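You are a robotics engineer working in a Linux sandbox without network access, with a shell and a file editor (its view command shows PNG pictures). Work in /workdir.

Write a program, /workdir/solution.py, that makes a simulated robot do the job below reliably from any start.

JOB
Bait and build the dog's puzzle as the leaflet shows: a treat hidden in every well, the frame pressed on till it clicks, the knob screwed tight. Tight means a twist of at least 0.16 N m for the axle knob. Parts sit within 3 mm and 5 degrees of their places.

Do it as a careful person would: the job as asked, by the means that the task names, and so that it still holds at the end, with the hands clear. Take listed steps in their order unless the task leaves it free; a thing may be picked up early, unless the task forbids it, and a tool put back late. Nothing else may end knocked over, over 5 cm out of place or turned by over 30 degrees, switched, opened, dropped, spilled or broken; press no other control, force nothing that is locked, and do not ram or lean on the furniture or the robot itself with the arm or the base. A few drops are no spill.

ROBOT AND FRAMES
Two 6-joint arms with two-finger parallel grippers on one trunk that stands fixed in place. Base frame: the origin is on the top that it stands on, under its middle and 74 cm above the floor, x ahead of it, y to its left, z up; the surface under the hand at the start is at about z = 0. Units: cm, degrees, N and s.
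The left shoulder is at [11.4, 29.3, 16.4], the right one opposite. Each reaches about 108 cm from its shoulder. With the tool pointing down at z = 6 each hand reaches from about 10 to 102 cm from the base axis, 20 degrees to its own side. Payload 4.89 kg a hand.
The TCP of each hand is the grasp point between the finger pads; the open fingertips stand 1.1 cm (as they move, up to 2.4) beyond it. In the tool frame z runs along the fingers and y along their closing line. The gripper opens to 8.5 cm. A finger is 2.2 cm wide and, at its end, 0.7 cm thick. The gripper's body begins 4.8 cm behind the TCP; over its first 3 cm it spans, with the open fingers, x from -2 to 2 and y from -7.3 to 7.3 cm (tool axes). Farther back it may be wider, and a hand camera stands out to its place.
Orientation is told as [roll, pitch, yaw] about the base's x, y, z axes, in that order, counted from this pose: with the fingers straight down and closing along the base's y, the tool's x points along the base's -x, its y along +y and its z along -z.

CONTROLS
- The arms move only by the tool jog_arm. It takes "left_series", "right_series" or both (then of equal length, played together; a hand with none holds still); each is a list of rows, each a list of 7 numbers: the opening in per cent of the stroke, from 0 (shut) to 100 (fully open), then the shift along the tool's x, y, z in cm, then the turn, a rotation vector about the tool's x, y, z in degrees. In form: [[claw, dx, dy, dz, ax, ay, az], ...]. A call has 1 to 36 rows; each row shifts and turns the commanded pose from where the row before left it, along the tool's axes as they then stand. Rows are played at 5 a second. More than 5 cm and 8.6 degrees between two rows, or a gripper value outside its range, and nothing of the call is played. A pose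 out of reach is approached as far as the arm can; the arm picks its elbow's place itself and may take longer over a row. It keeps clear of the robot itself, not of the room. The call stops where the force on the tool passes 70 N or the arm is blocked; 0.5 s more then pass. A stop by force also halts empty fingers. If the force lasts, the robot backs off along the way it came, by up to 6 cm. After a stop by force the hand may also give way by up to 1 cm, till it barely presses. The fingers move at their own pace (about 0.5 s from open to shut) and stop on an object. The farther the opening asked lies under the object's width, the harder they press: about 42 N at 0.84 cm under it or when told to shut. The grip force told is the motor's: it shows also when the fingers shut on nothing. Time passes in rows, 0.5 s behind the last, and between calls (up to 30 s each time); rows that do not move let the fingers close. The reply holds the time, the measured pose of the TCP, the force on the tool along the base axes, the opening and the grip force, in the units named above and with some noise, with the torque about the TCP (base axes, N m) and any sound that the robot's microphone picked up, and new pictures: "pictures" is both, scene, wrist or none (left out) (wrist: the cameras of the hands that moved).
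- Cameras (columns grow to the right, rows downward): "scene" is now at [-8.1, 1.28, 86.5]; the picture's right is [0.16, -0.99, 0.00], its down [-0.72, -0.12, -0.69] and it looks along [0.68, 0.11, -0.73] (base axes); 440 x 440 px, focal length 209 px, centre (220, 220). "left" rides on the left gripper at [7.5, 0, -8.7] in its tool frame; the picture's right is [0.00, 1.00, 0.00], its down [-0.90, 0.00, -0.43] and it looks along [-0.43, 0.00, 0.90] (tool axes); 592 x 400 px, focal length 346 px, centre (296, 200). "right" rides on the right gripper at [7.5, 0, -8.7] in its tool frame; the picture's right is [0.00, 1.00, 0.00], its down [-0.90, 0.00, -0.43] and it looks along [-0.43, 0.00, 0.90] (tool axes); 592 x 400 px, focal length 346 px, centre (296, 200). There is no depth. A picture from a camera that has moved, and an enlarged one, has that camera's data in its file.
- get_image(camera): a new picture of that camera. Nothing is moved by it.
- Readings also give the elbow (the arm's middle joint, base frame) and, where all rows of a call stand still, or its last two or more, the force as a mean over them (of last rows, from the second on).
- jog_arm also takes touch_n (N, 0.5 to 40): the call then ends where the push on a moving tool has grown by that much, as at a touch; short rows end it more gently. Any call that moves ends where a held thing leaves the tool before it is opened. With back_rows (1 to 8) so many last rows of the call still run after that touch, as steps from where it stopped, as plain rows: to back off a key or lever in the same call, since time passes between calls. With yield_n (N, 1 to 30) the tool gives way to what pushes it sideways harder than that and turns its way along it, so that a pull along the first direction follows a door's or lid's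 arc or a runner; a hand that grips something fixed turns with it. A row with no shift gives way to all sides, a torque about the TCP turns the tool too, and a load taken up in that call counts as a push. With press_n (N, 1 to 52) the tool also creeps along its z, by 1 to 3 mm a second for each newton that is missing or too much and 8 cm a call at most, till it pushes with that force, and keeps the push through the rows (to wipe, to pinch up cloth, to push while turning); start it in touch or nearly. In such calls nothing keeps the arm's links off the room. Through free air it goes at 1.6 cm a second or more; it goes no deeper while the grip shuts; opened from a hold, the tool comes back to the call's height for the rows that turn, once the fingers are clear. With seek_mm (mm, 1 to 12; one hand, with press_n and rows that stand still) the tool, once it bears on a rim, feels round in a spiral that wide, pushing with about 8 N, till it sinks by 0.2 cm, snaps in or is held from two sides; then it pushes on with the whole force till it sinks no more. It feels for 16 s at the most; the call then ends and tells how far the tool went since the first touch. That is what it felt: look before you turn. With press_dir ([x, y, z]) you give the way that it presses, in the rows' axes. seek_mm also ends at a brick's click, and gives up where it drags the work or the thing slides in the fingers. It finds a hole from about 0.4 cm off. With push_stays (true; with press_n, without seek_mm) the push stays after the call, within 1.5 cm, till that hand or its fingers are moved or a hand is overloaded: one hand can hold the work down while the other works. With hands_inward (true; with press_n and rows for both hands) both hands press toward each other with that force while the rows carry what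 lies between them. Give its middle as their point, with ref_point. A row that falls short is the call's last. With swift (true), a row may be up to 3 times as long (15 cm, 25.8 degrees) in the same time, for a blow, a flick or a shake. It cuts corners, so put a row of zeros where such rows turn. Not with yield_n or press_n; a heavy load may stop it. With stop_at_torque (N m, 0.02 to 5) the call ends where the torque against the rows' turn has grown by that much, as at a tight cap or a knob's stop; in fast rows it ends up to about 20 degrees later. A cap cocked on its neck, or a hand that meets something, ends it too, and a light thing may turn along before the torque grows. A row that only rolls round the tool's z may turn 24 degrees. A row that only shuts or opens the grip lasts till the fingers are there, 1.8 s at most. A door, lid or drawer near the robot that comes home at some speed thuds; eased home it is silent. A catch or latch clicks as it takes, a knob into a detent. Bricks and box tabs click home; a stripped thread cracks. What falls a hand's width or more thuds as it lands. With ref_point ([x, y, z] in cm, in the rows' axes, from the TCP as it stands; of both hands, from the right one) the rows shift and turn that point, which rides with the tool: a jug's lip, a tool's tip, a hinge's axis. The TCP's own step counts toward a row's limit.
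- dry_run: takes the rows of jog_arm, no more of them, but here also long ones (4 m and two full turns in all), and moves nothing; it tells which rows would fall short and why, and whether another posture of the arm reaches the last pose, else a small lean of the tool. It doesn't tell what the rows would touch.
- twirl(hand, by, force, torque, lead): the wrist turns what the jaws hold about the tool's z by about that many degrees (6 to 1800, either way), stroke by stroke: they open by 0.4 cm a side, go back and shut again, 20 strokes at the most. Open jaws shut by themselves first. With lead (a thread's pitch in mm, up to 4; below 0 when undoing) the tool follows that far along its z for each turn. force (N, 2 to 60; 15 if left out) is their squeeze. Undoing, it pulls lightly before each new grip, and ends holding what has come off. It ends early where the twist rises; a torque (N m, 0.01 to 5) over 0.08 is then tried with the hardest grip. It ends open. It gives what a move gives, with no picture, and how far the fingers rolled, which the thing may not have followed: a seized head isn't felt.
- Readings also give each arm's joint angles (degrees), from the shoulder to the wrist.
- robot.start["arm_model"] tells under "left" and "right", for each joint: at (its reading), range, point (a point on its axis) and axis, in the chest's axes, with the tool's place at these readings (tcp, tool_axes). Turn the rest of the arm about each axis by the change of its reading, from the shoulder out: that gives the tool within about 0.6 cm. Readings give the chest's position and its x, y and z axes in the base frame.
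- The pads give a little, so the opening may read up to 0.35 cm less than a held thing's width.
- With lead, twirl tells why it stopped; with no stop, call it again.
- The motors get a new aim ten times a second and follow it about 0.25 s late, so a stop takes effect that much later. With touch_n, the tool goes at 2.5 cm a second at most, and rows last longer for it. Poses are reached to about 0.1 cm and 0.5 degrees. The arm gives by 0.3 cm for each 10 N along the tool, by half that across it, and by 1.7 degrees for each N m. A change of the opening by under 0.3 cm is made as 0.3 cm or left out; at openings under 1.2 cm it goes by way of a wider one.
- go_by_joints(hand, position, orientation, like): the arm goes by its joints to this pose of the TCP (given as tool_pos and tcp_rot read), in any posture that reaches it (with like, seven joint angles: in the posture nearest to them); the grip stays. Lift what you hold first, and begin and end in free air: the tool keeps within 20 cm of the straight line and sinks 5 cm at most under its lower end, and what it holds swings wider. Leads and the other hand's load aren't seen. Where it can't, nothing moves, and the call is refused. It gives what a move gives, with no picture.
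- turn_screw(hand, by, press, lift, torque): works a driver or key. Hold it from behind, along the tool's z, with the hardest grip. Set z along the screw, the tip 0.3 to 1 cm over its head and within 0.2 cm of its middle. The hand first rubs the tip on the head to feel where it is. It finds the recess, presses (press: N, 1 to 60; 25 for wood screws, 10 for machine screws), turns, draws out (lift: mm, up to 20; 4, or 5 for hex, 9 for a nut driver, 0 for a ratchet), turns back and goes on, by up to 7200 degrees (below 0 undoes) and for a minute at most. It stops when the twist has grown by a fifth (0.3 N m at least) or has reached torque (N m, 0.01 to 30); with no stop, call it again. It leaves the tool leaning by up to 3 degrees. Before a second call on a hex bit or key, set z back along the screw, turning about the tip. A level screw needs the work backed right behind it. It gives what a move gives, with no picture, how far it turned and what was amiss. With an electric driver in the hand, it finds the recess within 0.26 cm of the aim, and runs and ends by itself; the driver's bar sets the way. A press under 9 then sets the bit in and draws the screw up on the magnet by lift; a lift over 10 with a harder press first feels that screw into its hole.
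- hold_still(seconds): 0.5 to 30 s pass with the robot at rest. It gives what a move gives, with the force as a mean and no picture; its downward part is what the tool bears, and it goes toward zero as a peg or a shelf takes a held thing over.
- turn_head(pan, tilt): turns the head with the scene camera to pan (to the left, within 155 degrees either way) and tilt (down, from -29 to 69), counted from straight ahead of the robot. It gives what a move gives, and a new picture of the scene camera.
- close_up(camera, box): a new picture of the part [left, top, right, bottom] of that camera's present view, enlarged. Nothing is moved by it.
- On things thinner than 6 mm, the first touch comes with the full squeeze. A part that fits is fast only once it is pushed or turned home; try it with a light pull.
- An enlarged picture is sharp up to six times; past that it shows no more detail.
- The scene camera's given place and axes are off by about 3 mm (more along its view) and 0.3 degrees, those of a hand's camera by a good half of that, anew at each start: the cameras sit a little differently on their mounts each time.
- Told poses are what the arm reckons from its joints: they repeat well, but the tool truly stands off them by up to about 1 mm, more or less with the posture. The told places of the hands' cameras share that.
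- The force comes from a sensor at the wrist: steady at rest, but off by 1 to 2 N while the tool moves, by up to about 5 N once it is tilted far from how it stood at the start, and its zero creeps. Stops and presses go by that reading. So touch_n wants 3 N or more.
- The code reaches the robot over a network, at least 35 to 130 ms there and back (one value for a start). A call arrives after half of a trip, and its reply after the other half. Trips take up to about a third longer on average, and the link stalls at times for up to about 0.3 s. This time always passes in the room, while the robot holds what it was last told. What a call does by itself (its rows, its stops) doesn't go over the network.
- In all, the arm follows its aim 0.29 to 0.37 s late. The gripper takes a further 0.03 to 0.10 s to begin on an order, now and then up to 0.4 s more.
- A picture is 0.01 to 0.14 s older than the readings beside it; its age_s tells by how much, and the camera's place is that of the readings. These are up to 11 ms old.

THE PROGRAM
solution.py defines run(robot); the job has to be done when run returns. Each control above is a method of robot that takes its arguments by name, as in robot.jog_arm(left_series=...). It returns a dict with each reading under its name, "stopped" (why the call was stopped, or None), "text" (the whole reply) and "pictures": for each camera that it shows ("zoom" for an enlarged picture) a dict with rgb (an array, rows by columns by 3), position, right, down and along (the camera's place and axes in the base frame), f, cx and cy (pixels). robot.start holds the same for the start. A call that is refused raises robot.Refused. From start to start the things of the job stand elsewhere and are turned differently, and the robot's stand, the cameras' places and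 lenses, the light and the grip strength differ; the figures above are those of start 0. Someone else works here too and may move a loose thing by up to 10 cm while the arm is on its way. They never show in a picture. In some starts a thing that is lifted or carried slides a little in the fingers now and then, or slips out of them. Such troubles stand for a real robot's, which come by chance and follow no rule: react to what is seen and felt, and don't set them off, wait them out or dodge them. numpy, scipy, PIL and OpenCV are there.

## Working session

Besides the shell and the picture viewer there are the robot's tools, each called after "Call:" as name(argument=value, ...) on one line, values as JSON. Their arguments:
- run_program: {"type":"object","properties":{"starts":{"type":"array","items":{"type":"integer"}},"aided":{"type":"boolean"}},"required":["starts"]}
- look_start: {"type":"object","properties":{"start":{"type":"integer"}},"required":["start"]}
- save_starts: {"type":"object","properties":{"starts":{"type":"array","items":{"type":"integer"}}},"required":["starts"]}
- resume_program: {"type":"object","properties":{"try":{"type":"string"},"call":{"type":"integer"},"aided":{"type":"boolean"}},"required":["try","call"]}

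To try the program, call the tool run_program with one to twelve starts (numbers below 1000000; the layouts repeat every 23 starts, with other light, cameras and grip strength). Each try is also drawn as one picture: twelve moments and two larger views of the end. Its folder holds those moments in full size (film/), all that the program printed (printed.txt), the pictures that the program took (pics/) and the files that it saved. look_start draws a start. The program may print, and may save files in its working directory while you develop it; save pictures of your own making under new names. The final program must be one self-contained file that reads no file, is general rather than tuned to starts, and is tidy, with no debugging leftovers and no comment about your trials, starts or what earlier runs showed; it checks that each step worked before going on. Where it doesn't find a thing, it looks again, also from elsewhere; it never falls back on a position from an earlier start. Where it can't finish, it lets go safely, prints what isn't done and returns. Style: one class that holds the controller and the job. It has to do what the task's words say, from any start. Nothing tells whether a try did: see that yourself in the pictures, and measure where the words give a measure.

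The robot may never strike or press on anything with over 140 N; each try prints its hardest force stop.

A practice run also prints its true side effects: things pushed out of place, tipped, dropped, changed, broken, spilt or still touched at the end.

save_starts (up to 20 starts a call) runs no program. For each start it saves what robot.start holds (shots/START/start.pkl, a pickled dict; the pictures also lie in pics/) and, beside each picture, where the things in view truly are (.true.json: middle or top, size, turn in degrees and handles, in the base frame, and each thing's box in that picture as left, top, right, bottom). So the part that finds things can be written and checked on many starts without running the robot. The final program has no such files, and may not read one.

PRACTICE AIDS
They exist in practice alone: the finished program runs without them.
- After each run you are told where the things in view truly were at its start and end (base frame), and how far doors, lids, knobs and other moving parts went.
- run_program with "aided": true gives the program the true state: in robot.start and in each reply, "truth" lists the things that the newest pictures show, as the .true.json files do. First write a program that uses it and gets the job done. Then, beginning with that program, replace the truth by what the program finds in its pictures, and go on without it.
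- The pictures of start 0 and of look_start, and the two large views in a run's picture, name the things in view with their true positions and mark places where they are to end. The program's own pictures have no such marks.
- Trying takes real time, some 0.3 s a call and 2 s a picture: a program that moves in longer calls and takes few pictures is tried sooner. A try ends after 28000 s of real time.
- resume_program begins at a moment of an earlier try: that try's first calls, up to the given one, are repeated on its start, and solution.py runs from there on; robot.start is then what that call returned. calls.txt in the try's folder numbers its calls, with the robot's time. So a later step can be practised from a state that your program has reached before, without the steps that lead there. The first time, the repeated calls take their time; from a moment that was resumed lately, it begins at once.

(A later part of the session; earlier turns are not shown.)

```bash
cd /workdir && cat src/a_head.py src/b_motion.py
```

```text
"""Baits and builds the dog's puzzle in the order of its leaflet.

Lengths are in cm, angles in degrees, poses are 4 x 4 matrices in the robot's base frame.
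Every part is found by its colour, measured by fitting its outline to pictures, and
measured again in the hand and in its place.
"""
from collections import namedtuple
from itertools import product, takewhile
from operator import attrgetter

import cv2
import numpy as np
from scipy.optimize import least_squares
from scipy.spatial import ConvexHull, KDTree
from scipy.spatial.transform import Rotation

UP = np.array([0.0, 0.0, 1.0])
FINGERS_DOWN = np.diag([-1.0, 1.0, -1.0, 1.0])
CORNERS = np.array(list(product((-1, 1), repeat=3)))
LATTICE = np.array(list(product(np.linspace(-1, 1, 9), (-1, 0, 1), np.linspace(-1, 1, 9))))


def shift(x=0.0, y=0.0, z=0.0):
    pose = np.eye(4)
    pose[:3, 3] = x, y, z
    return pose


def turn(x=0.0, y=0.0, z=0.0):
    """The turn by a rotation vector."""
    pose = np.eye(4)
    pose[:3, :3] = cv2.Rodrigues(np.radians([x, y, z]))[0]
    return pose


def inverse(pose):
    return np.linalg.inv(pose)


def carry(pose, points):
    return np.asarray(points, float) @ pose[:3, :3].T + pose[:3, 3]


def turned_about(pose, point, rotation):
    return shift(*point) @ turn(*rotation) @ shift(*-np.asarray(point)) @ pose


def rotation_of(pose):
    return Rotation.from_matrix(pose[:3, :3]).as_rotvec(degrees=True)


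def swing(start, end):
    """The rotation vector of the shortest turn from one direction to another."""
    axis = np.cross(start, end)
    size = np.linalg.norm(axis)
    return np.degrees(np.arctan2(size, np.dot(start, end))) * axis / max(size, 1e-12)


def angle_between(one, other):
    return np.linalg.norm(swing(one, other))


def tilt_of(pose):
    return np.degrees(np.arccos(np.clip(pose[2, 2], -1, 1)))


def yaw_of(pose):
    return np.degrees(np.arctan2(pose[1, 0] - pose[0, 1], pose[0, 0] + pose[1, 1]))


def wrap(angle, period=360.0):
    return (angle + period / 2) % period - period / 2


def apart(one, other):
    """The level distance between two poses."""
    return np.linalg.norm(one[:2, 3] - other[:2, 3])


def same_part(one, other, within=1.5):
    return one.kind == other.kind and apart(one.pose, other.pose) < within


def circle(radius, z, x=0.0, y=0.0, count=32):
    angles = np.linspace(0, 2 * np.pi, count, endpoint=False)
    return np.c_[x + radius * np.cos(angles), y + radius * np.sin(angles), np.full(count, z)]


def oblong(half_x, half_y, radius, z):
    points = carry(turn(z=0.1), circle(radius, z))
    points[:, :2] += np.sign(points[:, :2]) * [half_x - radius, half_y - radius]
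    return points


def lobes(radius, z):
    return circle(radius * (1 + 0.045 * np.cos(np.arange(64) * np.pi / 4)), z, count=64)


def lathe(*profile, section=circle):
    return np.vstack([section(radius, z) for radius, z in profile])


def prism(outline, height):
    return np.vstack([outline, outline + height * UP])


def swivel(z):
    points = np.vstack([circle(1.62, z, x=-3.48), circle(2.42, z, x=3.28)])
    return points[ConvexHull(points[:, :2]).vertices]


def height_of(kind):
    return PIECES[kind][0][:, 2].max()


def flipped(kind):
    """The pose of a part that is turned upside down in its own place."""
    return shift(z=height_of(kind)) @ turn(x=180)


def skin(corners):
    """Points all over the convex hull of the corners."""
    faces = corners[ConvexHull(corners).simplices]
    points = np.linspace(faces, np.roll(faces, 1, axis=1), 32).reshape(-1, 3)
    return points[np.unique(np.round(points / 0.3), axis=0, return_index=True)[1]]


# Places on the puzzle's base, from the middle of its top face.
AXLE, PIN_HOLE, SWIVEL_WELL = (-5.18, -8.96), (-1.7, -8.96), (1.6, -9.0)
SLIDER_WELLS = [(-5.0, 0.0), (5.0, 0.0)]
CONE_WELLS = [(5.8, 8.2), (0.0, 10.8), (-5.8, 8.2)]
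WELL_FLOOR, RAIL_HEIGHT, AXLE_HEIGHT = -1.4, 0.8, 7.2
MAT_TOP, BASE_TOP = 1.0, 3.2
MAT_HALF, BASE_HALF = (17.0, 43.0), (9.5, 14.5)
TABLE = np.array([(x, y, -MAT_TOP) for x in (-38, 21) for y in (-60, 60)])
IRONING_BOARD_Y, IRONING_BOARD_TOP = -56.0, 15.0
EASEL_HALF, EASEL_HEIGHT, EASEL_LEAN, EASEL_DEPTH = 21.0, 26.3, 14.8, 18.3
EASEL_CLEAR_X = 28.5    # with its foot this far straight ahead, both shoulders swing past it

# A shape is made of convex pieces, listed from the top down, and of rims: sharp edges that
# show from above. Its origin is the middle of its underside.
PIECES = {
    "treat": [lathe((1.15, 0), (1.3, 0.15), (1.3, 1.05), (1.15, 1.2))],
    "slider": [lathe((0.78, 0.7), (0.78, 2.55), (0.55, 2.8)), prism(oblong(2.4, 2.2, 0.4, 0), 0.7)],
    "frame": [prism(oblong(9.0, 2.92, 0.6, 0), 0.9)],
    "cone": [lathe((1.1, 2.9), (1.1, 4.3), (0.8, 4.6)),
             lathe((2.1, 0), (2.2, 0.1), (2.2, 0.95), (2.0, 1.6), (1.1, 2.9))],
    "orange cup": [prism(swivel(0), 2.0)],
    "yellow cup": [prism(swivel(0), 2.0)],
    "lid": [prism(swivel(0), 1.0)],
    "ring": [lathe((1.34, 0), (1.4, 0.06), (1.4, 0.74), (1.34, 0.8))],
    "knob": [lathe((1.35, 0.4), (1.62, 0.6), (1.62, 1.95), (1.31, 2.2), section=lobes),
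             lathe((1.1, 0), (1.1, 0.4))],
    "pin": [lathe((0.9, 6.0), (0.9, 7.9), (0.6, 8.2)), lathe((0.25, 0), (0.4, 0.25), (0.4, 6.0))],
    "holder": [lathe((1.4, 0), (1.4, 2.2))],
    "axle": [lathe((0.6, 0), (0.6, 5.8), (0.4, AXLE_HEIGHT))],
    "rail": [prism(oblong(9.0, 2.9, 0.5, 0), RAIL_HEIGHT)],
    "base": [prism(oblong(*BASE_HALF, 2.3, -2.2), 2.2)],
    "mat": [oblong(16.55, 42.55, 0.2, 0)],
    "easel": [np.array([(x, y, z) for x, z in ((0, 0.4), (-EASEL_LEAN, EASEL_HEIGHT))
                        for y in (-EASEL_HALF, EASEL_HALF)]),
              np.array([(x, y, 0.2) for x in (-1, -EASEL_DEPTH)
                        for y in (-EASEL_HALF, EASEL_HALF)])],
}
# What a part hides in a picture: of the frame, only its bars.
MASKS = dict(PIECES, frame=[(x, y, 0.45) + CORNERS * (*half, 0.45) for side in (-1, 1)
                            for x, y, half in ((8 * side, 0, (1, 2.9)), (0, 2.3 * side, (9, 0.6)))])
CUP_RIMS = [circle(0.63, 2, x=-3.48), circle(0.44, 2), circle(1.63, 2, x=3.28), swivel(2)]
RIMS = {
    "treat": [circle(1.3, 1.05)],
    "slider": [circle(0.55, 2.8), oblong(2.4, 2.2, 0.4, 0.7)],
    "frame": [oblong(6.97, 1.67, 0.5, 0.9), circle(0.34, 0.9, x=8.3), circle(0.34, 0.9, x=-8.3),
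              oblong(9.0, 2.92, 0.6, 0.9)],
    "cone": [circle(0.8, 4.6), circle(1.1, 4.3)],
    "orange cup": CUP_RIMS,
    "yellow cup": CUP_RIMS,
    "lid": [circle(0.63, 1, x=-3.48), circle(0.44, 1), swivel(1)],
    "ring": [circle(0.64, 0.7), circle(1.4, 0.74)],
    "knob": [lobes(1.31, 2.2), lobes(1.62, 1.95)],
    "pin": [circle(0.6, 8.2)],
    "base": ([circle(1.63, 0, *well) for well in SLIDER_WELLS + [SWIVEL_WELL]]
             + [circle(2.26, 0, *well) for well in CONE_WELLS] + [circle(0.42, 0, *PIN_HOLE)]),
}
TWO_SIDED = {"ring", "treat", "lid", "frame"}
UNDERSIDE_RIMS = {
    "slider": [oblong(2.4, 2.2, 0.4, 0)],
    "cone": [circle(1.7, 0), circle(2.1, 0)],
    "knob": [circle(0.42, 0.1), circle(0.52, 0), circle(1.1, 0), lobes(1.62, 0.6)],
    **{cup: [rim - UP for rim in RIMS["lid"]] for cup in ("orange cup", "yellow cup")},
    **{kind: [carry(flipped(kind), rim) for rim in RIMS[kind]] for kind in TWO_SIDED},
}
SKINS = {kind: np.vstack([skin(piece) for piece in pieces])
         for kind, pieces in PIECES.items() if kind not in ("base", "mat", "easel")}
SKINS.update({kind: SKINS[kind][(np.abs(SKINS[kind][:, :2]) > window).any(1)]
              for kind, window in (("rail", (7.5, 2.2)), ("frame", (7.0, 1.7)))})
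SKINS["easel"] = np.array(
    [(-0.4 - EASEL_LEAN * up, y, EASEL_HEIGHT * up)
     for up in np.linspace(0, 1, 21) for y in np.linspace(-EASEL_HALF, EASEL_HALF, 29)]
    + [(-EASEL_DEPTH + 3.3 * up, y, 25 * up)
       for up in np.linspace(0, 1, 21) for y in (-12.6, 12.6)])

# count: how many there are; symmetry: the least turn that leaves it alike; level: the height of
# what shows most from above. The fingers take it at `grip` (x, and the height of their tips),
# where it is `width` across, closing along its y or turned from that by steps of `grip_step`.
Kind = namedtuple("Kind", "count symmetry level width grip grip_step")
ROUND = 15
KINDS = {
    "cone": Kind(3, ROUND, 1.3, 2.2, (0, 2.9), ROUND),
    "slider": Kind(2, 180, 0.6, 1.6, (0, 1.1), 90),
    "frame": Kind(1, 180, 0.6, 5.8, (0, 0.18), 180),
    "lid": Kind(1, 360, 0.6, 4.05, (-1, 0.2), 180),
    "yellow cup": Kind(1, 360, 1.2, 4.05, (-1, 0.4), 180),
    "orange cup": Kind(1, 360, 1.2, 4.05, (-1, 0.4), 180),
    "pin": Kind(1, ROUND, 7.1, 1.8, (0, 6.2), ROUND),
    "treat": Kind(8, ROUND, 0.7, 2.6, (0, 0.35), ROUND),
    "ring": Kind(1, ROUND, 0.6, 2.8, (0, 0.18), ROUND),
    "knob": Kind(1, 45, 1.6, 3.25, (0, 0.45), 45),
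}
PLAIN = {"ring", "knob"}
SWIVELS = {"orange cup", "yellow cup", "lid"}
STUBBY = {"ring", "treat", "knob"}
Part = namedtuple("Part", "kind pose score", defaults=[1.0])
Load = namedtuple("Load", "kind in_hand")
SCORE = attrgetter("score")
# How far a guessed pose may be off, as three shifts and three turns: standing flat, or anyhow.
FLAT, ANYHOW = (1, 1, 0.03, 0.1, 0.1, 20), (1, 1, 1, 20, 20, 20)
# How a part may be tilted: fairly upright, on its side, or upside down.
TILTS = ((0, 13, 35, 55), (90,), (130, 155, 180))

SIDE = {"left": 1, "right": -1}
PARKED = {"left": shift(30, 27.5, 36) @ FINGERS_DOWN, "right": shift(36, -32, 34) @ FINGERS_DOWN}
# Places over the mat, for the left hand, from which the table is looked over.
SURVEY, SECOND_SURVEY = ((-12, 30), (-2, 12)), ((6, 34), (-16, 20))
FULL_OPENING, FIRM_SQUEEZE = 8.5, 1.0
GENTLE_FORCE, LEAST_FORCE = 1.75, 0.45
# The knuckles, the gripper's body and the camera in the tool's frame: (middle, half size).
HAND_BOXES = [((0, 0, -7.2), (2, 6.2, 2.4)), ((0, 0, -18.2), (4, 4, 10.4)),
              ((7, 0, -10.4), (3.5, 2.8, 3))]
PIN_AT_REST = 85.0      # its tilt when it lies on its head's rim and its tip
TIGHTENING_TWIST, THREAD_LEAD = 0.24, 1.25
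PUSH = 3.5
ATTEMPTS = 12


class Unfinished(Exception):
    """A step of the job can't be done."""


class Setback(Unfinished):
    """An attempt has failed, and another one may do better."""


class PuzzleBuilder:
    """Moves the arms, reads the pictures and builds the puzzle."""

    def __init__(self, robot):
        self.robot = robot
        self.now = dict(robot.start)
        self.opening = {hand: FULL_OPENING for hand in SIDE}
        self.mount = {camera: np.eye(4) for camera in ("scene", *SIDE)}
        self.grey = {camera: np.log([101.0, 99.0, 96.0]) for camera in self.mount}
        self.wide = {camera: self.develop(robot.start["pictures"][camera], camera)
                     for camera in self.mount}
        self.hand = "right"
        self.at_rest = True
        self.sounds = ""
        self.base = self.mat = self.easel = self.easel_home = self.holder = None
        self.load = None        # the part in the fingers
        self.stray = None       # where a part was lost, or was left badly seated
        self.fallen = set()     # the kinds of which a part has gone astray
        self.loose = []         # the parts that lie about
        self.mistaken = []      # spots that turned out to be no part
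        self.tried = []         # the parts that the hand has reached for
        self.failed_grips = []  # the poses in which it has come back empty
        self.placed = [Part("axle", shift(*AXLE)), Part("rail", shift())]

    # ------------------------------------------------------------------ motion

    def call(self, control, **arguments):
        reply = getattr(self.robot, control)(**arguments)
        self.now.update(reply)
        self.at_rest = control == "hold_still"
        self.sounds += str(reply.get("heard", ""))
        return reply

    def rest(self):
        if not self.at_rest:
            self.call("hold_still", seconds=0.5)

    def reading(self, name):
        return np.array(self.now[f"{self.hand}_{name}"])

    def tool(self, hand=None):
        hand = hand or self.hand
        pose = shift(*self.now[hand + "_tool_pos"])
        pose[:3, :3] = Rotation.from_euler("xyz", self.now[hand + "_tcp_rot"], True).as_matrix()
        return pose @ FINGERS_DOWN

    def heading(self, pose):
        """The direction in which the arm points when its tool has this pose."""
        side = SIDE[self.hand]
        x, y = carry(pose, -24.2 * UP)[:2] - [6, 42 * side]
        return np.degrees(np.arctan2(y, x) + side * np.arcsin(13.4 / max(np.hypot(x, y), 13.4)))

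    def stance(self, pose):
        """The tool's place, lean and yaw; the yaw is counted as the wrist has to turn."""
        heading = self.heading(pose)
        return np.r_[pose[:3, 3], swing(UP, -pose[:3, 2])[:2],
                     heading + wrap(yaw_of(pose @ FINGERS_DOWN) - heading)]

    def path(self, start, goal, stride, bend=8):
        first, last = self.stance(start), self.stance(goal)
        way = last - first
        count = max(np.linalg.norm(way[:3]) / stride, (np.hypot(*way[3:5]) + abs(way[5])) / bend)
        return [shift(*at[:3]) @ turn(*at[3:5]) @ turn(z=at[5]) @ FINGERS_DOWN
                for at in np.linspace(first, last, int(count) + 2)]

    def series(self, steps):
        claw = 100 * float(np.clip(self.opening[self.hand] / FULL_OPENING, 0, 1))
        return {self.hand + "_series":
                [[claw, *step[:3, 3].tolist(), *rotation_of(step).tolist()] for step in steps]}

    def jog(self, steps, **options):
        reply = self.call("jog_arm", **self.series(steps), **options)
        if self.load and not self.holding():
            raise Setback(f"the {self.load.kind} has slipped from the fingers")
        return reply

    @staticmethod
    def strides(poses):
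        return [inverse(one) @ other for one, other in zip(poses, poses[1:])]

    def short_of_easel(self, poses):
        """The poses of a path up to where the arm would meet the easel."""
        if self.easel is None:
            return poses
        least = min(self.arm_gap(poses[0], self.easel) - 0.02, -0.2)
        return list(takewhile(lambda pose: self.arm_gap(pose, self.easel) > least, poses))

    def reaches(self, *goals):
        """Whether the arm can take up these poses, one after the other."""
        poses = [self.tool()]
        for goal in goals:
            poses += self.path(poses[-1], goal, 40, 40)[1:]
        if len(self.short_of_easel(poses)) < len(poses):
            return False
        return "fall short" not in self.robot.dry_run(**self.series(self.strides(poses)))["text"]

    def move(self, goal, stride=4.0, **options):
        """Moves the tool straight to the goal; tells whether it got there."""
        steps = self.strides(self.short_of_easel(self.path(self.tool(), goal, stride)))
        for first in range(0, len(steps), 36):
            if self.jog(steps[first:first + 36], **options)["stopped"]:
                break
        miss = inverse(goal) @ self.tool()
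        return np.linalg.norm(miss[:3, 3]) < 0.8 and np.linalg.norm(rotation_of(miss)) < 3

    def settle(self, goal):
        """Comes to the goal repeatedly by the same run-up, which takes out the motors' play."""
        away = inverse(goal) @ shift(0.4, 0.4, 0.7) @ turned_about(goal, goal[:3, 3], [1.5] * 3)
        self.move(goal)
        for _ in range(4):
            miss = inverse(self.tool()) @ goal
            if np.linalg.norm(miss[:2, 3]) < 0.02 and np.abs(rotation_of(miss)).max() < 0.13:
                break
            self.jog([miss @ away, np.eye(4), np.eye(4), inverse(away), np.eye(4)])

    def rise(self, height, stride=2.0):
        self.move(shift(z=height) @ self.tool(), stride)

    def sink_to(self, height):
        """Feels its way down, giving way to the sides; tells whether it got to the height."""
        before = np.inf
        while self.tool()[2, 3] < before - 0.15:
            before = self.tool()[2, 3]
            self.move(shift(z=height - before) @ self.tool(), 0.2, touch_n=6, yield_n=2)
            if self.tool()[2, 3] < height + 0.3:
                return True
        return False

    def set_opening(self, width):
        self.opening[self.hand] = width
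        self.jog([np.eye(4)] * 2)

    def travel(self, goal):
        """Goes up, across and down to the goal, as low as the things in between allow."""
        start, things = self.tool(), self.obstacles()
        width = max(self.reading("width"), self.opening[self.hand])

        def clear(one, other):
            return all(min(self.gaps(pose, width, things, self.load)) > 0.8
                       for pose in self.path(one, other, 1.5))

        for level in max(start[2, 3], goal[2, 3]) + np.arange(16):
            up, across = (shift(z=level - pose[2, 3]) @ pose for pose in (start, goal))
            if clear(up, across):
                break
        legs = [up] * int(level > start[2, 3]) + [across] + [goal] * int(level > goal[2, 3])
        for leg, after in zip(legs, legs[1:] + [None]):
            if not self.move(leg) and (after is None or not clear(self.tool(), after)):
                raise Setback("the arm was stopped on its way")

    def use(self, hand):
        """Parks the working hand if the other one is wanted."""
        if hand != self.hand:
            self.travel(PARKED[self.hand])
            self.hand = hand
```

```bash
cd /workdir && cat src/c_vision.py
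```

```text
    # ------------------------------------------------------------------ pictures

    @staticmethod
    def project(view, points):
        seen = carry(view["to_camera"], points)
        return view["centre"] + view["f"] * seen[..., :2] / np.maximum(seen[..., 2:], 0.5)

    @staticmethod
    def sample(image, pixels):
        maps = (pixels.reshape(len(pixels), -1, 2) - 0.5).astype(np.float32)
        values = cv2.remap(image, maps, None, cv2.INTER_LINEAR)
        return values.reshape(pixels.shape[:-1] + image.shape[2:])

    def paint(self, mask, view, points, value):
        hull = cv2.convexHull(self.project(view, points).astype(np.float32))
        cv2.fillConvexPoly(mask, np.round(hull - 0.5).astype(np.int32), value)

    def develop(self, picture, camera):
        """A view: the picture's redness, yellowness and brightness, and its true camera pose."""
        told = shift(*picture["position"])
        told[:3, :3] = np.c_[picture["right"], picture["down"], picture["along"]]
        pose = told @ self.mount[camera]
        light = np.log(cv2.GaussianBlur(picture["rgb"].astype(np.float32), (0, 0), 0.8) + 8)
        red, green, blue = np.moveaxis(light - self.grey[camera], -1, 0).astype(np.float32)
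        view = {"told": told, "pose": pose, "to_camera": inverse(pose),
                "f": picture["f"], "centre": np.array([picture["cx"], picture["cy"]]),
                "colour": np.dstack([red - green, green - blue, green])}
        free = np.zeros(green.shape, np.float32)
        free[1:-1, 1:-1] = 1
        view["carrier"] = np.eye(4) if camera == "scene" else self.tool(camera)
        if camera != "scene":
            for middle, half in self.finger_boxes(self.now[camera + "_width"] + 0.1):
                self.paint(free, view, carry(view["carrier"], middle + (half + 0.1) * CORNERS), 0)
        view["free"] = cv2.erode(free, np.ones((5, 5)))
        return view

    def look(self, camera=None):
        camera = camera or self.hand
        self.rest()
        picture = self.robot.get_image(camera=camera)["pictures"][camera]
        self.wide[camera] = self.develop(picture, camera)
        return self.wide[camera]

    def zoom(self, kind, pose, margin, camera=None):
        """An enlarged view of a part and a margin around it."""
        camera = camera or self.hand
        self.rest()
        wide = self.wide[camera]
        if camera != "scene":
            pose = wide["carrier"] @ inverse(self.tool()) @ pose
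        points = carry(pose, np.vstack(PIECES[kind]))[:, None] + 0.7 * margin * CORNERS
        pixels = self.project(wide, points.reshape(-1, 3))
        low = np.clip(pixels.min(0), 0, 2 * wide["centre"] - 40)
        high = np.clip(pixels.max(0), low + 40, 2 * wide["centre"])
        reply = self.robot.close_up(camera=camera, box=[int(edge) for edge in (*low, *high)])
        return self.develop(reply["pictures"]["zoom"], camera)

    def without(self, view, parts):
        """The view with these parts blanked out."""
        free = view["free"].copy()
        for part in parts:
            for piece in MASKS[part.kind]:
                points = (piece[:, None] + 0.12 * CORNERS).reshape(-1, 3)
                self.paint(free, view, carry(part.pose, points), 0)
        return dict(view, free=free)

    def balance(self, view, camera):
        """Takes the mat as the grey by which this camera's colours are judged."""
        grid = np.array(list(product(range(-15, 16), range(-42, 43), [0])), float)
        pixels = self.project(view, carry(self.mat, grid[np.abs(grid[:, 1]) > 17]))
        seen = self.sample(view["free"], pixels) > 0.5
        red, yellow, bright = np.median(self.sample(view["colour"], pixels)[seen], axis=0)
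        self.grey[camera] = self.grey[camera] + bright + [red, 0, -yellow]
        view["colour"] -= np.float32([red, yellow, bright])

    def likeness(self, kind, colour):
        """How much each colour in the hand's camera is that of the part: 1 for fully."""
        red, yellow, bright = np.moveaxis(colour, -1, 0)

        def ramp(value, none, full):
            return np.clip((value - none) / (full - none), 0, 1)

        # To an overexposed camera a treat's top is yellow, and only a cup's hollows are orange.
        ceiling = np.log(255) - self.grey[self.hand][0]
        glare = ramp(ceiling, 0.65, 0.5)
        if kind == "treat":
            burnt = 0.7 * glare * (red + bright > ceiling) * ramp(yellow, 0.48, 0.58)
            return np.maximum(ramp(red + yellow, 0.6, 1.0) * ramp(red - 0.3 * yellow, 0.0, 0.08)
                              * ramp(red - 0.8 * yellow, 0.06, -0.02), burnt)
        if kind == "slider":
            return ramp(red, 0.0, 0.14) * ramp(yellow, -0.08, -0.28)
        if kind == "cone":
            return ramp(red, 0.0, -0.12) * ramp(yellow, -0.05, -0.2)
        if kind == "frame":
            return ramp(red, -0.08, -0.25) * ramp(np.abs(yellow) + 0.45 * red, 0.05, -0.03)
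        if kind == "lid":
            return ramp(red, -0.04, -0.18) * ramp(yellow + 0.45 * red, -0.03, 0.07)
        if kind == "yellow cup":
            return ramp(yellow - 2.2 * red, 0.15, 0.35) * ramp(red, -0.15, -0.08)
        if kind == "orange cup":
            return (ramp(red - 0.28 * yellow + 0.19 * bright, 0.18, 0.31)
                    * ramp(yellow - 0.25 * red, 0.03, 0.1) * (1 + 2 * glare))
        if kind == "pin":
            return ramp(red - 1.6 * np.abs(yellow), 0.15, 0.35)
        plain = ramp(np.abs(red) + np.abs(yellow), 0.42, 0.25)
        if kind == "knob":
            return plain * ramp(bright, 0.35, -0.9)
        return plain * ramp(bright, 0.1, 0.5) * ramp(yellow, 0.35, 0.08)

    def has_colour(self, part, view):
        """Whether the view shows the part's colour in its place; the black knob may gleam."""
        pixels = self.project(view, carry(part.pose, SKINS[part.kind]))
        seen = self.sample(view["free"], pixels)
        like = self.likeness(part.kind, self.sample(view["colour"], pixels))
        return (like * seen).sum() > (0.05 if part.kind == "knob" else 0.2) * seen.sum()

    # ------------------------------------------------------------------ outlines

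    def edges(self, kind, pose, view):
        """Points on the part's visible edges: (places, picture normals, is on the outline)."""
        loops = []
        for piece in PIECES[kind]:
            points = carry(pose, piece)
            pixels = self.project(view, points)
            order = cv2.convexHull(pixels.astype(np.float32), returnPoints=False)[:, 0]
            loops.append((points[order], pixels[order]))
        outlines = len(loops)
        sight = view["pose"][:3, 3] - pose[:3, 3]
        facing = sight @ pose[:3, 2] / np.linalg.norm(sight)
        rims = (RIMS if facing > 0 else UNDERSIDE_RIMS).get(kind, []) if abs(facing) > 0.3 else []
        tops = [(np.sign(facing) * points[:, 2]).max() for points in PIECES[kind] + rims]
        loops += [(carry(pose, rim), self.project(view, carry(pose, rim))) for rim in rims]
        sides = []
        for points, pixels in loops:
            run = np.r_[pixels[1:], pixels[:1]] - pixels
            length = np.hypot(*run.T) + 1e-9
            sides.append((length, run[:, ::-1] * [1, -1] / length[:, None]))
        spacing = max(sum(length.sum() for length, _ in sides) / 240, 2.0)
        found = []
        for index, ((points, _), (length, normals)) in enumerate(zip(loops, sides)):
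            along = np.interp(np.arange(0, length.sum(), spacing), np.r_[0, length.cumsum()],
                              np.arange(len(length) + 1))
            side, share = along.astype(int) % len(length), (along % 1)[:, None]
            places = points[side] * (1 - share) + points[(side + 1) % len(points)] * share
            pixels, shown = self.project(view, places), np.ones(len(places), bool)
            for other in range(outlines):
                if other != index and (index < outlines or tops[other] > tops[index] + 0.4):
                    walls = sides[other][1]
                    shown &= (pixels @ walls.T - (loops[other][1] * walls).sum(1)).max(1) > 1
            found.append((places[shown], normals[side][shown],
                          np.full(shown.sum(), index < outlines)))
        return [np.concatenate(column) for column in zip(*found)]

    def match(self, kind, pose, view, reach):
        """Looks across each edge, up to `reach` cm, for the edge in the picture.

        Gives the edge points, their normals, how far off the picture's edges are (pixels)
        and how distinct they are (0 to 1).
        """
        places, normals, outer = self.edges(kind, pose, view)
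        pixels = self.project(view, places)
        span = max(reach * view["f"] / np.linalg.norm(places.mean(0) - view["pose"][:3, 3]), 2.5)
        seen = self.sample(view["free"], pixels) > 0.5
        if seen.sum() < 8:
            return places[:0], normals[:0], np.zeros(0), np.zeros(0)
        places, normals, outer, pixels = places[seen], normals[seen], outer[seen], pixels[seen]
        step = max(span / 12, 1.0)
        count = int(span / step) + 2
        offsets = np.arange(-count, count + 1) * step
        line = pixels[:, None] + offsets[None, :, None] * normals[:, None]
        aside = (normals[:, ::-1] * [1.5, -1.5])[:, None]
        colour = sum(self.sample(view["colour"], line + k * aside) for k in (-1, 0, 1)) / 3
        change = colour[:, 2:] - colour[:, :-2]
        strength = np.linalg.norm(change * [1, 1, 0.6], axis=-1)
        if kind in KINDS and kind not in PLAIN:
            like = self.likeness(kind, colour)
            leaving = np.clip(like[:, :-2] - like[:, 2:], -0.1, 0.3)
            strength *= np.where(outer[:, None], 0.5 + 5 * leaving, 1)
        free = self.sample(view["free"], line) > 0.5
        strength *= free[:, 2:] & free[:, :-2]
        before, here, after = strength[:, :-2], strength[:, 1:-1], strength[:, 2:]
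        nearness = np.exp(-(offsets[2:-2] / span) ** 2)
        merit = ((here >= before) & (here > after)) * np.sqrt(here) * nearness
        best = np.arange(len(places)), merit.argmax(1)
        before, here, after = before[best], here[best], after[best]
        peak = np.clip((after - before) / np.maximum(4 * here - 2 * (before + after), 1e-6), -1, 1)
        distinct = (merit[best] > 0) * here ** 2 / (here ** 2 + 0.04 ** 2)
        return places, normals, offsets[2:-2][best[1]] + peak * step, distinct

    def fit(self, kind, guess, views, slack, reaches=(0.8, 0.5, 0.3, 0.2, 0.12, 0.08, 0.05),
            axes=np.eye(3)):
        """Moves a guessed pose till the part's edges lie on those in the views.

        `slack` is how far the guess may be off: three shifts and three turns along `axes`.
        """
        pose, moved = guess, np.zeros(6)
        slack = np.r_[slack[:3], np.radians(slack[3:])]
        for reach in reaches:
            middle = self.middle(kind, pose)
            normal, pull = np.eye(6), -moved
            for view in views:
                places, normals, off, weight = self.match(kind, pose, view, reach)
                seen = carry(view["to_camera"], places)
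                way = np.c_[normals, -(normals * seen[:, :2]).sum(1) / seen[:, 2]]
                way = way @ view["pose"][:3, :3].T
                rows = np.c_[way @ axes, np.cross(places - middle, way) @ axes] * slack
                pixel = seen[:, 2] / view["f"]
                spread = np.maximum(0.4 * reach, 0.7 * pixel)
                weight = weight / (spread ** 2 + (off * pixel) ** 2) / 4
                normal += rows.T @ (rows * weight[:, None])
                pull += rows.T @ (off * pixel * weight)
            step = np.linalg.solve(normal, pull)
            moved += step
            step = step * slack
            pose = shift(*axes @ step[:3]) @ turned_about(pose, middle, np.degrees(axes @ step[3:]))
        return pose

    def agreement(self, kind, pose, views):
        """The share of the part's edges that the views show where this pose has them."""
        shares = []
        for view in views:
            places, _, off, distinct = self.match(kind, pose, view, 0.1)
            if not len(places):
                return 0.0
            scale = view["f"] / np.linalg.norm(places.mean(0) - view["pose"][:3, 3])
            shares.append(np.mean(distinct * np.exp(-(off / max(0.045 * scale, 1.3)) ** 2)))
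        return float(np.mean(shares))

    def evidence(self, part, views):
        """Ranks fits that show different sides of a part: the more edges agree, the better."""
        places = np.vstack([self.edges(part.kind, part.pose, view)[0] for view in views])
        length = np.minimum(np.linalg.norm(np.diff(places, axis=0), axis=1), 0.5).sum()
        sunk = min(self.ground(places).min(), BASE_TOP + WELL_FLOOR) - 0.3 - self.lowest(*part[:2])
        return (part.score - 0.4 - max(sunk, 0)) * length

    def best_fit(self, kind, guesses, views, slack, axes=np.eye(3)):
        """The best of the fits from several guesses and from poses scattered around the best."""
        def rated(guess, reaches):
            pose = self.fit(kind, guess, views, slack, reaches, axes)
            sunk = max(-0.3 - self.lowest(kind, pose), 0)
            return Part(kind, pose, self.agreement(kind, pose, views) - sunk)

        fine = (0.3, 0.2, 0.2, 0.12, 0.12, 0.08, 0.05)
        rough = sorted((rated(guess, (1.2, 0.8, 0.5, 0.3, 0.2)) for guess in guesses), key=SCORE)
        best = max((rated(part.pose, fine) for part in rough[-5:]), key=SCORE)
        scatter = np.where(np.greater(slack, [0.5] * 3 + [5] * 3), np.minimum(slack, ANYHOW), 0)
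        for step in np.random.default_rng(0).normal(0, 0.4, (8 * (scatter > 0).sum(), 6)) * scatter:
            guess = turned_about(best.pose, self.middle(kind, best.pose), axes @ step[3:])
            other = rated(shift(*axes @ step[:3]) @ guess, (0.8, 0.5) + fine)
            if other.score > best.score + 0.02:
                best = other
        return best

    @staticmethod
    def middle(kind, pose):
        return carry(pose, UP * height_of(kind) / 2)

    @staticmethod
    def lowest(kind, pose):
        return carry(pose, np.vstack(PIECES[kind]))[:, 2].min()
```

```bash
cd /workdir && cat src/d_find.py
```

```text
    # ------------------------------------------------------------------ the work place

    def find_base(self):
        """Finds the light base on its dark mat with the head's camera."""
        for head in (None, (0, 55), (25, 55), (-25, 55)):
            if head:
                self.call("turn_head", pan=head[0], tilt=head[1])
            view = self.look("scene")
            grid = np.dstack(np.meshgrid(np.arange(20.0, 85), np.arange(-42.0, 43), BASE_TOP))
            red, yellow, bright = np.moveaxis(
                self.sample(view["colour"], self.project(view, grid)), -1, 0)
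            light = bright - np.abs(red) - np.abs(yellow)
            contrast = cv2.blur(light, (19, 29)) - cv2.blur(light, (25, 35))
            place = grid[np.unravel_index(contrast.argmax(), contrast.shape)]
            guesses = [shift(*place) @ turn(z=yaw) for yaw in range(-15, 16, 5)]
            _, base, agreement = self.best_fit(
                "base", guesses, [self.zoom("base", shift(*place), 6, "scene")], (3, 3, 0, 0, 0, 9))
            if agreement > 0.5:
                self.base, self.mat = base, base @ shift(3, 0, MAT_TOP - BASE_TOP)
                return
        raise Unfinished("the puzzle's base isn't in sight")

    def find_easel(self):
        """Measures the leaflet's easel, which stands between the robot and the mat."""
        x = self.mat[0, 3] - MAT_HALF[0] - 6
        view = self.zoom("easel", shift(x, 6), 14, "scene")
        guesses = [shift(x + dx, y) @ turn(z=yaw)
                   for dx, y, yaw in product((-4, -2, 0, 2, 4), range(-4, 21, 2), (-7, 0, 7))]
        for _ in range(2):
            _, self.easel, agreement = self.best_fit("easel", guesses, [view], (5, 5, 0, 0, 0, 10))
            guesses = [self.easel @ shift(0, y) for y in np.arange(-5, 5.1, 0.5)]
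        if agreement < 0.2:
            raise Unfinished("the leaflet's easel isn't in sight")

    def calibrate(self):
        """Finds how the hand's camera sits on its mount, from several views of the base."""
        views = []
        for y, z, yaw in ((-8, 19, 0), (0, 18, -80), (0, 11, 0), (0, 18, 80), (8, 19, 0)):
            side = SIDE[self.hand]
            self.travel(self.base @ shift(0, -y * side, z) @ turn(z=yaw) @ FINGERS_DOWN)
            views.append(self.look())
        guesses = [self.base @ shift(*step) for step in product(range(-3, 4), repeat=2)]
        self.base = self.best_fit("base", guesses, views, (1, 1, 0, 0, 0, 3)).pose
        for _ in range(3):
            sightings = []
            for view in views:
                view["pose"] = view["told"] @ self.mount[self.hand]
                view["to_camera"] = inverse(view["pose"])
                pose = self.fit("base", self.base, [view], (1, 1, 0.3, 0.3, 0.3, 2))
                places, normals, off, weight = self.match("base", pose, view, 0.1)
                sightings.append((view, carry(inverse(pose), places), normals, weight,
                                  (self.project(view, places) * normals).sum(1) + off))

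            def unpack(values):
                return (shift(*values[:3]) @ turn(*values[3:6]),
                        self.base @ shift(*values[6:8]) @ turn(z=values[8]))

            def misses(values):
                mount, base = unpack(values)
                found = [2 * values[:6]]
                for view, places, normals, weight, seen in sightings:
                    moved = dict(view, to_camera=inverse(view["told"] @ mount))
                    pixels = self.project(moved, carry(base, places))
                    found.append(weight * ((pixels * normals).sum(1) - seen))
                return np.concatenate(found)

            best = least_squares(misses, np.zeros(9), loss="cauchy", f_scale=0.5)
            self.mount[self.hand], self.base = unpack(best.x)
        if self.agreement("base", self.base, views) < 0.5:
            raise Unfinished("the hand's camera doesn't show the base where it should be")

    def follow_base(self):
        """Measures the base anew from where the hand is now."""
        hidden = [part for part in self.built() if part.kind not in ("treat", "rail")]
        if self.load:
            hidden.append(Part(self.load.kind, self.tool() @ self.load.in_hand))
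        views = [self.without(self.look(), hidden)]
        base = self.fit("base", self.base, views, (0.5, 0.5, 0.05, 0.05, 0.05, 1),
                        (0.4, 0.25, 0.15, 0.1, 0.05))
        if self.agreement("base", base, views) < 0.3:
            guesses = [self.base @ shift(*step) for step in product(range(-10, 11, 2), repeat=2)]
            _, base, agreement = self.best_fit("base", guesses, views, FLAT)
            if agreement < 0.3:
                raise Setback("the base isn't where it was")
        self.base = base

    def built(self):
        return [Part(part.kind, self.base @ part.pose) for part in self.placed]

    def ground(self, points):
        """The height of what lies under each point."""
        on_mat, on_base = (carry(inverse(pose), points)[..., :2] for pose in (self.mat, self.base))
        return np.select([(np.abs(on_base) < BASE_HALF).all(-1),
                          (np.abs(on_mat) < MAT_HALF).all(-1), on_mat[..., 1] < IRONING_BOARD_Y],
                         [BASE_TOP, MAT_TOP, IRONING_BOARD_TOP], 0.0)

    # ------------------------------------------------------------------ loose parts

    @staticmethod
    def stamps(kind, yaw):
        """Weights, at three to the cm, for the part's footprint and for a band around it."""
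        outline = carry(turn(z=yaw), np.vstack(PIECES[kind]))
        half = int(3 * np.abs(outline[:, :2]).max()) + 4
        inside = np.zeros((2 * half + 1,) * 2, np.uint8)
        holes = [carry(turn(z=yaw), RIMS[kind][0])] if kind in ("frame", "ring") else []
        for points, value in zip([outline] + holes, (1, 0)):
            corners = cv2.convexHull(np.round(16 * (2.8 * points[:, :2] + half)).astype(np.int32))
            cv2.fillConvexPoly(inside, corners, value, shift=4)
        around = cv2.dilate(inside, cv2.getStructuringElement(cv2.MORPH_ELLIPSE, (7, 7))) - inside
        return inside / inside.sum(), around / around.sum()

    def roundness(self, kind, view, grid):
        """How fully each point of the grid is circled by sharp edges of the part's size."""
        def colour(offset):
            return self.sample(view["colour"], self.project(view, carry(self.mat, grid + offset)))

        slope = (colour([0.1, 0, 0]) - colour([-0.1, 0, 0])
                 + 1j * (colour([0, 0.1, 0]) - colour([0, -0.1, 0])))
        grain = (slope ** 2).sum(-1) / ((np.abs(slope) ** 2).sum(-1) + 0.15 ** 2)
        offsets = (np.arange(-6, 7) + 1j * np.arange(-6, 7)[:, None]) / 3
        band = np.abs(np.abs(offsets) - KINDS[kind].width / 2 + 0.1) < 0.35
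        shares = []
        for way in (1, 1j, -1, -1j):
            arc = band & (np.abs(np.angle(offsets * way)) < 1.1)
            weights = arc * np.exp(2j * np.angle(offsets)) / arc.sum()
            shares.append(cv2.filter2D(grain.real, -1, weights.real)
                          + cv2.filter2D(grain.imag, -1, weights.imag))
        return (np.mean(shares, axis=0) + np.min(shares, axis=0)) / 2

    def spots(self, kind, view):
        """Patches on the table with the part's colour and footprint, as roughly placed parts."""
        table = np.zeros_like(view["free"])
        self.paint(table, view, carry(self.mat, TABLE), 1)
        free = table * view["free"]
        grid = np.dstack(np.meshgrid(np.arange(-114, 78) / 3, np.arange(-192, 192) / 3,
                                     KINDS[kind].level))
        pixels = self.project(view, carry(self.mat, grid))
        like = self.sample(self.likeness(kind, view["colour"]) * free, pixels)
        seen = self.sample(free, pixels)
        yaws = range(0, KINDS[kind].symmetry, 45 if kind in PLAIN else ROUND)
        scores = []
        for yaw in yaws:
            inside, around = (
                cv2.filter2D(like, -1, stamp) / np.maximum(cv2.filter2D(seen, -1, stamp), least)
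                for stamp, least in zip(self.stamps(kind, yaw), (0.8, 0.05)))
            scores.append(inside - around)
        best, turns = np.max(scores, axis=0), np.argmax(scores, axis=0)
        if kind in PLAIN:
            best = 0.4 * best + self.roundness(kind, view, grid) * np.minimum(4 * inside, 1)
        found, least = [], 0.35 if kind == "treat" else 0.2
        while best.max() > least and len(found) < KINDS[kind].count + 3:
            at = np.unravel_index(best.argmax(), best.shape)
            pose = self.mat @ shift(*grid[at][:2]) @ turn(z=yaws[turns[at]])
            found.append(Part(kind, pose, best[at]))
            best[np.linalg.norm(grid - grid[at], axis=-1) < 0.85 * np.ptp(SKINS[kind][:, 0])] = 0
        return found

    def notice(self, view):
        """Brings the list of loose parts up to date with what the view shows."""
        for kind in KINDS:
            missing = KINDS[kind].count - sum(part.kind == kind for part in self.placed)
            hidden = [Part("easel", self.easel)]
            hidden += [part for part in self.built()
                       if part.kind == kind or {part.kind, kind} <= SWIVELS]
            if kind in PLAIN or kind == "treat":
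                hidden += [part for part in self.loose + self.built()
                           if part.kind in SWIVELS and part.score > 0.3]
            if self.holder is not None and kind != "pin":
                hidden.append(Part("holder", self.holder))
            if kind in PLAIN and kind not in self.fallen:
                hidden.append(Part("base", self.base))
            found = self.spots(kind, self.without(view, hidden)) if missing else []
            found = [part for part in found
                     if not any(same_part(part, other) for other in self.mistaken)]
            kept = [part for part in self.loose if part.kind == kind and self.sample(
                view["free"], self.project(view, carry(part.pose, SKINS[kind]))).mean() < 0.9]
            known = []
            for part in sorted(found + kept, key=lambda part: -part.score):
                if all(apart(part.pose, other.pose) > 0.8 * np.ptp(SKINS[kind][:, 1])
                       for other in known):
                    known.append(part)
            self.loose = [part for part in self.loose if part.kind != kind] + known[:missing]
            if kind == "pin" and self.holder is None and known and known[0].score > 0.5:
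                self.holder = known[0].pose

    def forget_shadows(self, part):
        """Drops the faint spots that lie too close to a measured part to be parts themselves."""
        outline = carry(part.pose, SKINS[part.kind])[:, :2]
        self.loose = [other for other in self.loose if other.score > 0.45
                      or np.linalg.norm(outline - other.pose[:2, 3], axis=1).min() > 1.3]

    def survey(self, stations=SURVEY):
        """Looks over this hand's half of the table from high up."""
        for x, y in stations:
            self.opening[self.hand] = FULL_OPENING
            self.travel(self.mat @ shift(x, y * SIDE[self.hand], 34) @ FINGERS_DOWN @ turn(y=12))
            view = self.look()
            self.balance(view, self.hand)
            self.mat = self.fit("mat", self.mat, [view], (1, 1, 0, 0, 0, 1))
            self.notice(view)

    def hover(self, part, aside=0.0):
        """Brings the hand's camera over a part, or by so much to either side."""
        point, things = carry(part.pose, UP * KINDS[part.kind].level), self.obstacles()
        poses = [shift(*point) @ turn(z=yaw) @ shift(-1.5, side, height) @ FINGERS_DOWN
                 for height in (14, 18) for yaw in range(0, 360, 30) for side in {aside, -aside}]
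        self.opening[self.hand] = FULL_OPENING
        poses.sort(key=lambda pose: self.strain(pose) + pose[2, 3] / 8
                   + self.crowding(pose, FULL_OPENING, things, 1.5))
        self.travel(next(filter(self.reaches, poses), poses[0]))

    @staticmethod
    def tumbles(part, tilts):
        """The part's pose, turned on the spot and tipped by these tilts in all directions."""
        point = carry(part.pose, UP * KINDS[part.kind].level)
        yaws = {ROUND: [0], 45: [0, 15, 30], 180: [0, 90],
                360: [-15, 0, 15, 165, 180, 195]}[KINDS[part.kind].symmetry]
        for tilt, yaw in product(tilts, yaws):
            pose = part.pose @ turn(z=yaw)
            for way in range(0, 360, {0: 360, 90: 30, 180: 360}.get(tilt, 90)):
                yield turned_about(pose, point, tilt * (pose @ turn(z=way))[:3, 0])

    def postures(self, part, view, tilts):
        """Ways in which a part may rest on the ground, by these tilts, where the view shows it."""
        point = carry(part.pose, UP * KINDS[part.kind].level)
        upright = turned_about(part.pose, point, swing(part.pose[:3, 2], UP))
        sight = point - view["pose"][:3, 3]
        for pose in self.tumbles(Part(part.kind, upright), tilts):
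            for _ in range(2):
                points = carry(pose, SKINS[part.kind] if tilt_of(pose) > 1 else [0 * UP])
                sunk = (self.ground(points) - points[:, 2]).max()
                pose = shift(*sight / sight[2] * sunk) @ pose
            yield pose

    def squared(self, part):
        """A round part with its x axis turned up its slope, or else along the mat's."""
        if KINDS[part.kind].symmetry > ROUND:
            return part
        uphill = np.degrees(np.arctan2(part.pose[2, 1], part.pose[2, 0]))
        yaw = uphill if tilt_of(part.pose) > 4 else yaw_of(inverse(part.pose) @ self.mat)
        return part._replace(pose=part.pose @ turn(z=yaw))

    def measure(self, part):
        """The exact pose of a part that is roughly known and lies under the hand's camera."""
        kind = part.kind
        views = [self.zoom(kind, part.pose, 2.0)]
        flat = self.best_fit(kind, self.postures(part, views[0], [0]), views, FLAT)
        even = np.ptp(self.ground(carry(flat.pose, 1.2 * SKINS[kind]))) == 0
        if flat.score > (0.6 if even else 0.75) and kind not in self.fallen:
            return flat
        self.hover(part, aside=11)
        views.append(self.zoom(kind, part.pose, 2.5))

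        def likeliest(groups):
            return max((self.best_fit(kind, guesses, views, ANYHOW) for guesses in groups),
                       key=lambda fitted: self.evidence(fitted, views))

        upright, *others = ([*self.postures(part, views[0], tilts)] for tilts in TILTS)
        best = likeliest([[part.pose, *upright]])
        if best.score < 0.7 or kind in self.fallen:
            best = likeliest([[best.pose], *others])
            if best.score < 0.55 and kind in self.fallen:
                beside = ([shift(*by) @ pose for by in circle(1.7, 0, count=6) for pose in poses]
                          for poses in (upright, *others))
                best = likeliest([[best.pose], *beside])
            best = likeliest(self.tumbles(best, tilts) for tilts in TILTS)
        tilts = (0, PIN_AT_REST) if kind == "pin" else (0,)
        flat = self.best_fit(kind, self.postures(self.squared(best), views[0], tilts), views, FLAT)
        alike = kind in TWO_SIDED or tilt_of(inverse(flat.pose) @ best.pose) < 45
        if flat.score > best.score - 0.1 * alike:
            best = flat
        return best if self.has_colour(best, views[0]) else best._replace(score=0.0)

    def trace(self, stray):
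        """Searches for a part under the place where it was lost, whatever it may rest on."""
        kind, last, _ = stray
        drop = max(last[2, 3] - self.ground(last[:3, 3]), 0)
        halfway = Part(kind, shift(z=-drop / 2) @ last)
        views = []
        for aside in (0, 9):
            self.hover(halfway, aside)
            views.append(self.zoom(kind, halfway.pose, 3.5 + drop / 2))
        guesses = [shift(x, y, -z) @ last for x, y in product((-2, 0, 2), repeat=2)
                   for z in np.linspace(0, drop, int(drop) + 2)]
        part = self.best_fit(kind, guesses, views, ANYHOW)
        if part.score < 0.3 or not self.has_colour(part, views[0]):
            return None
        self.hover(part)
        part = self.measure(part)
        middle = self.middle(kind, part.pose)
        if part.score < 0.5 or any(np.linalg.norm(self.middle(kind, other.pose) - middle) < 0.8
                                   for other in self.built() if other.kind == kind):
            return None
        self.loose = [other for other in self.loose if not same_part(other, part)]
        return part

    def locate(self, kind, around=None):
        """Finds a loose part of this kind, and leaves the nearer hand over it."""
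        def promise(part):
            return (min(part.score, 0.45)
                    - 0.1 * min(sum(same_part(part, other) for other in self.tried), 1)
                    - apart(part.pose, self.base if around is None else around) / 1000)

        if self.stray and self.stray.kind == kind:
            self.stray = self.trace(self.stray)
            if self.stray:
                return self.stray
        searches = [(hand, stations) for stations in (SURVEY, SECOND_SURVEY)
                    for hand in sorted(SIDE, key=lambda hand: hand != self.hand)]
        for _ in range(24):
            known = [part for part in self.loose if part.kind == kind]
            if not known:
                if not searches:
                    break
                hand, stations = searches.pop(0)
                self.use(hand)
                self.mistaken = [] if len(searches) == 1 else self.mistaken
                self.survey(stations)
                continue
            expected = max(known, key=promise)
            self.use("left" if expected.pose[1, 3] + 4 * SIDE[self.hand] > 0 else "right")
            self.hover(expected)
            self.notice(self.look())
            near = [part for part in self.loose if same_part(part, expected, 3)]
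            if near or kind in self.fallen:
                seen = max(near, key=SCORE, default=expected)
                part = self.measure(seen)
                self.loose = [other for other in self.loose if other is not seen]
                if part.score > 0.5:
                    return part
                self.mistaken.append(seen)
        raise Unfinished(f"no loose {kind} is in sight")
```

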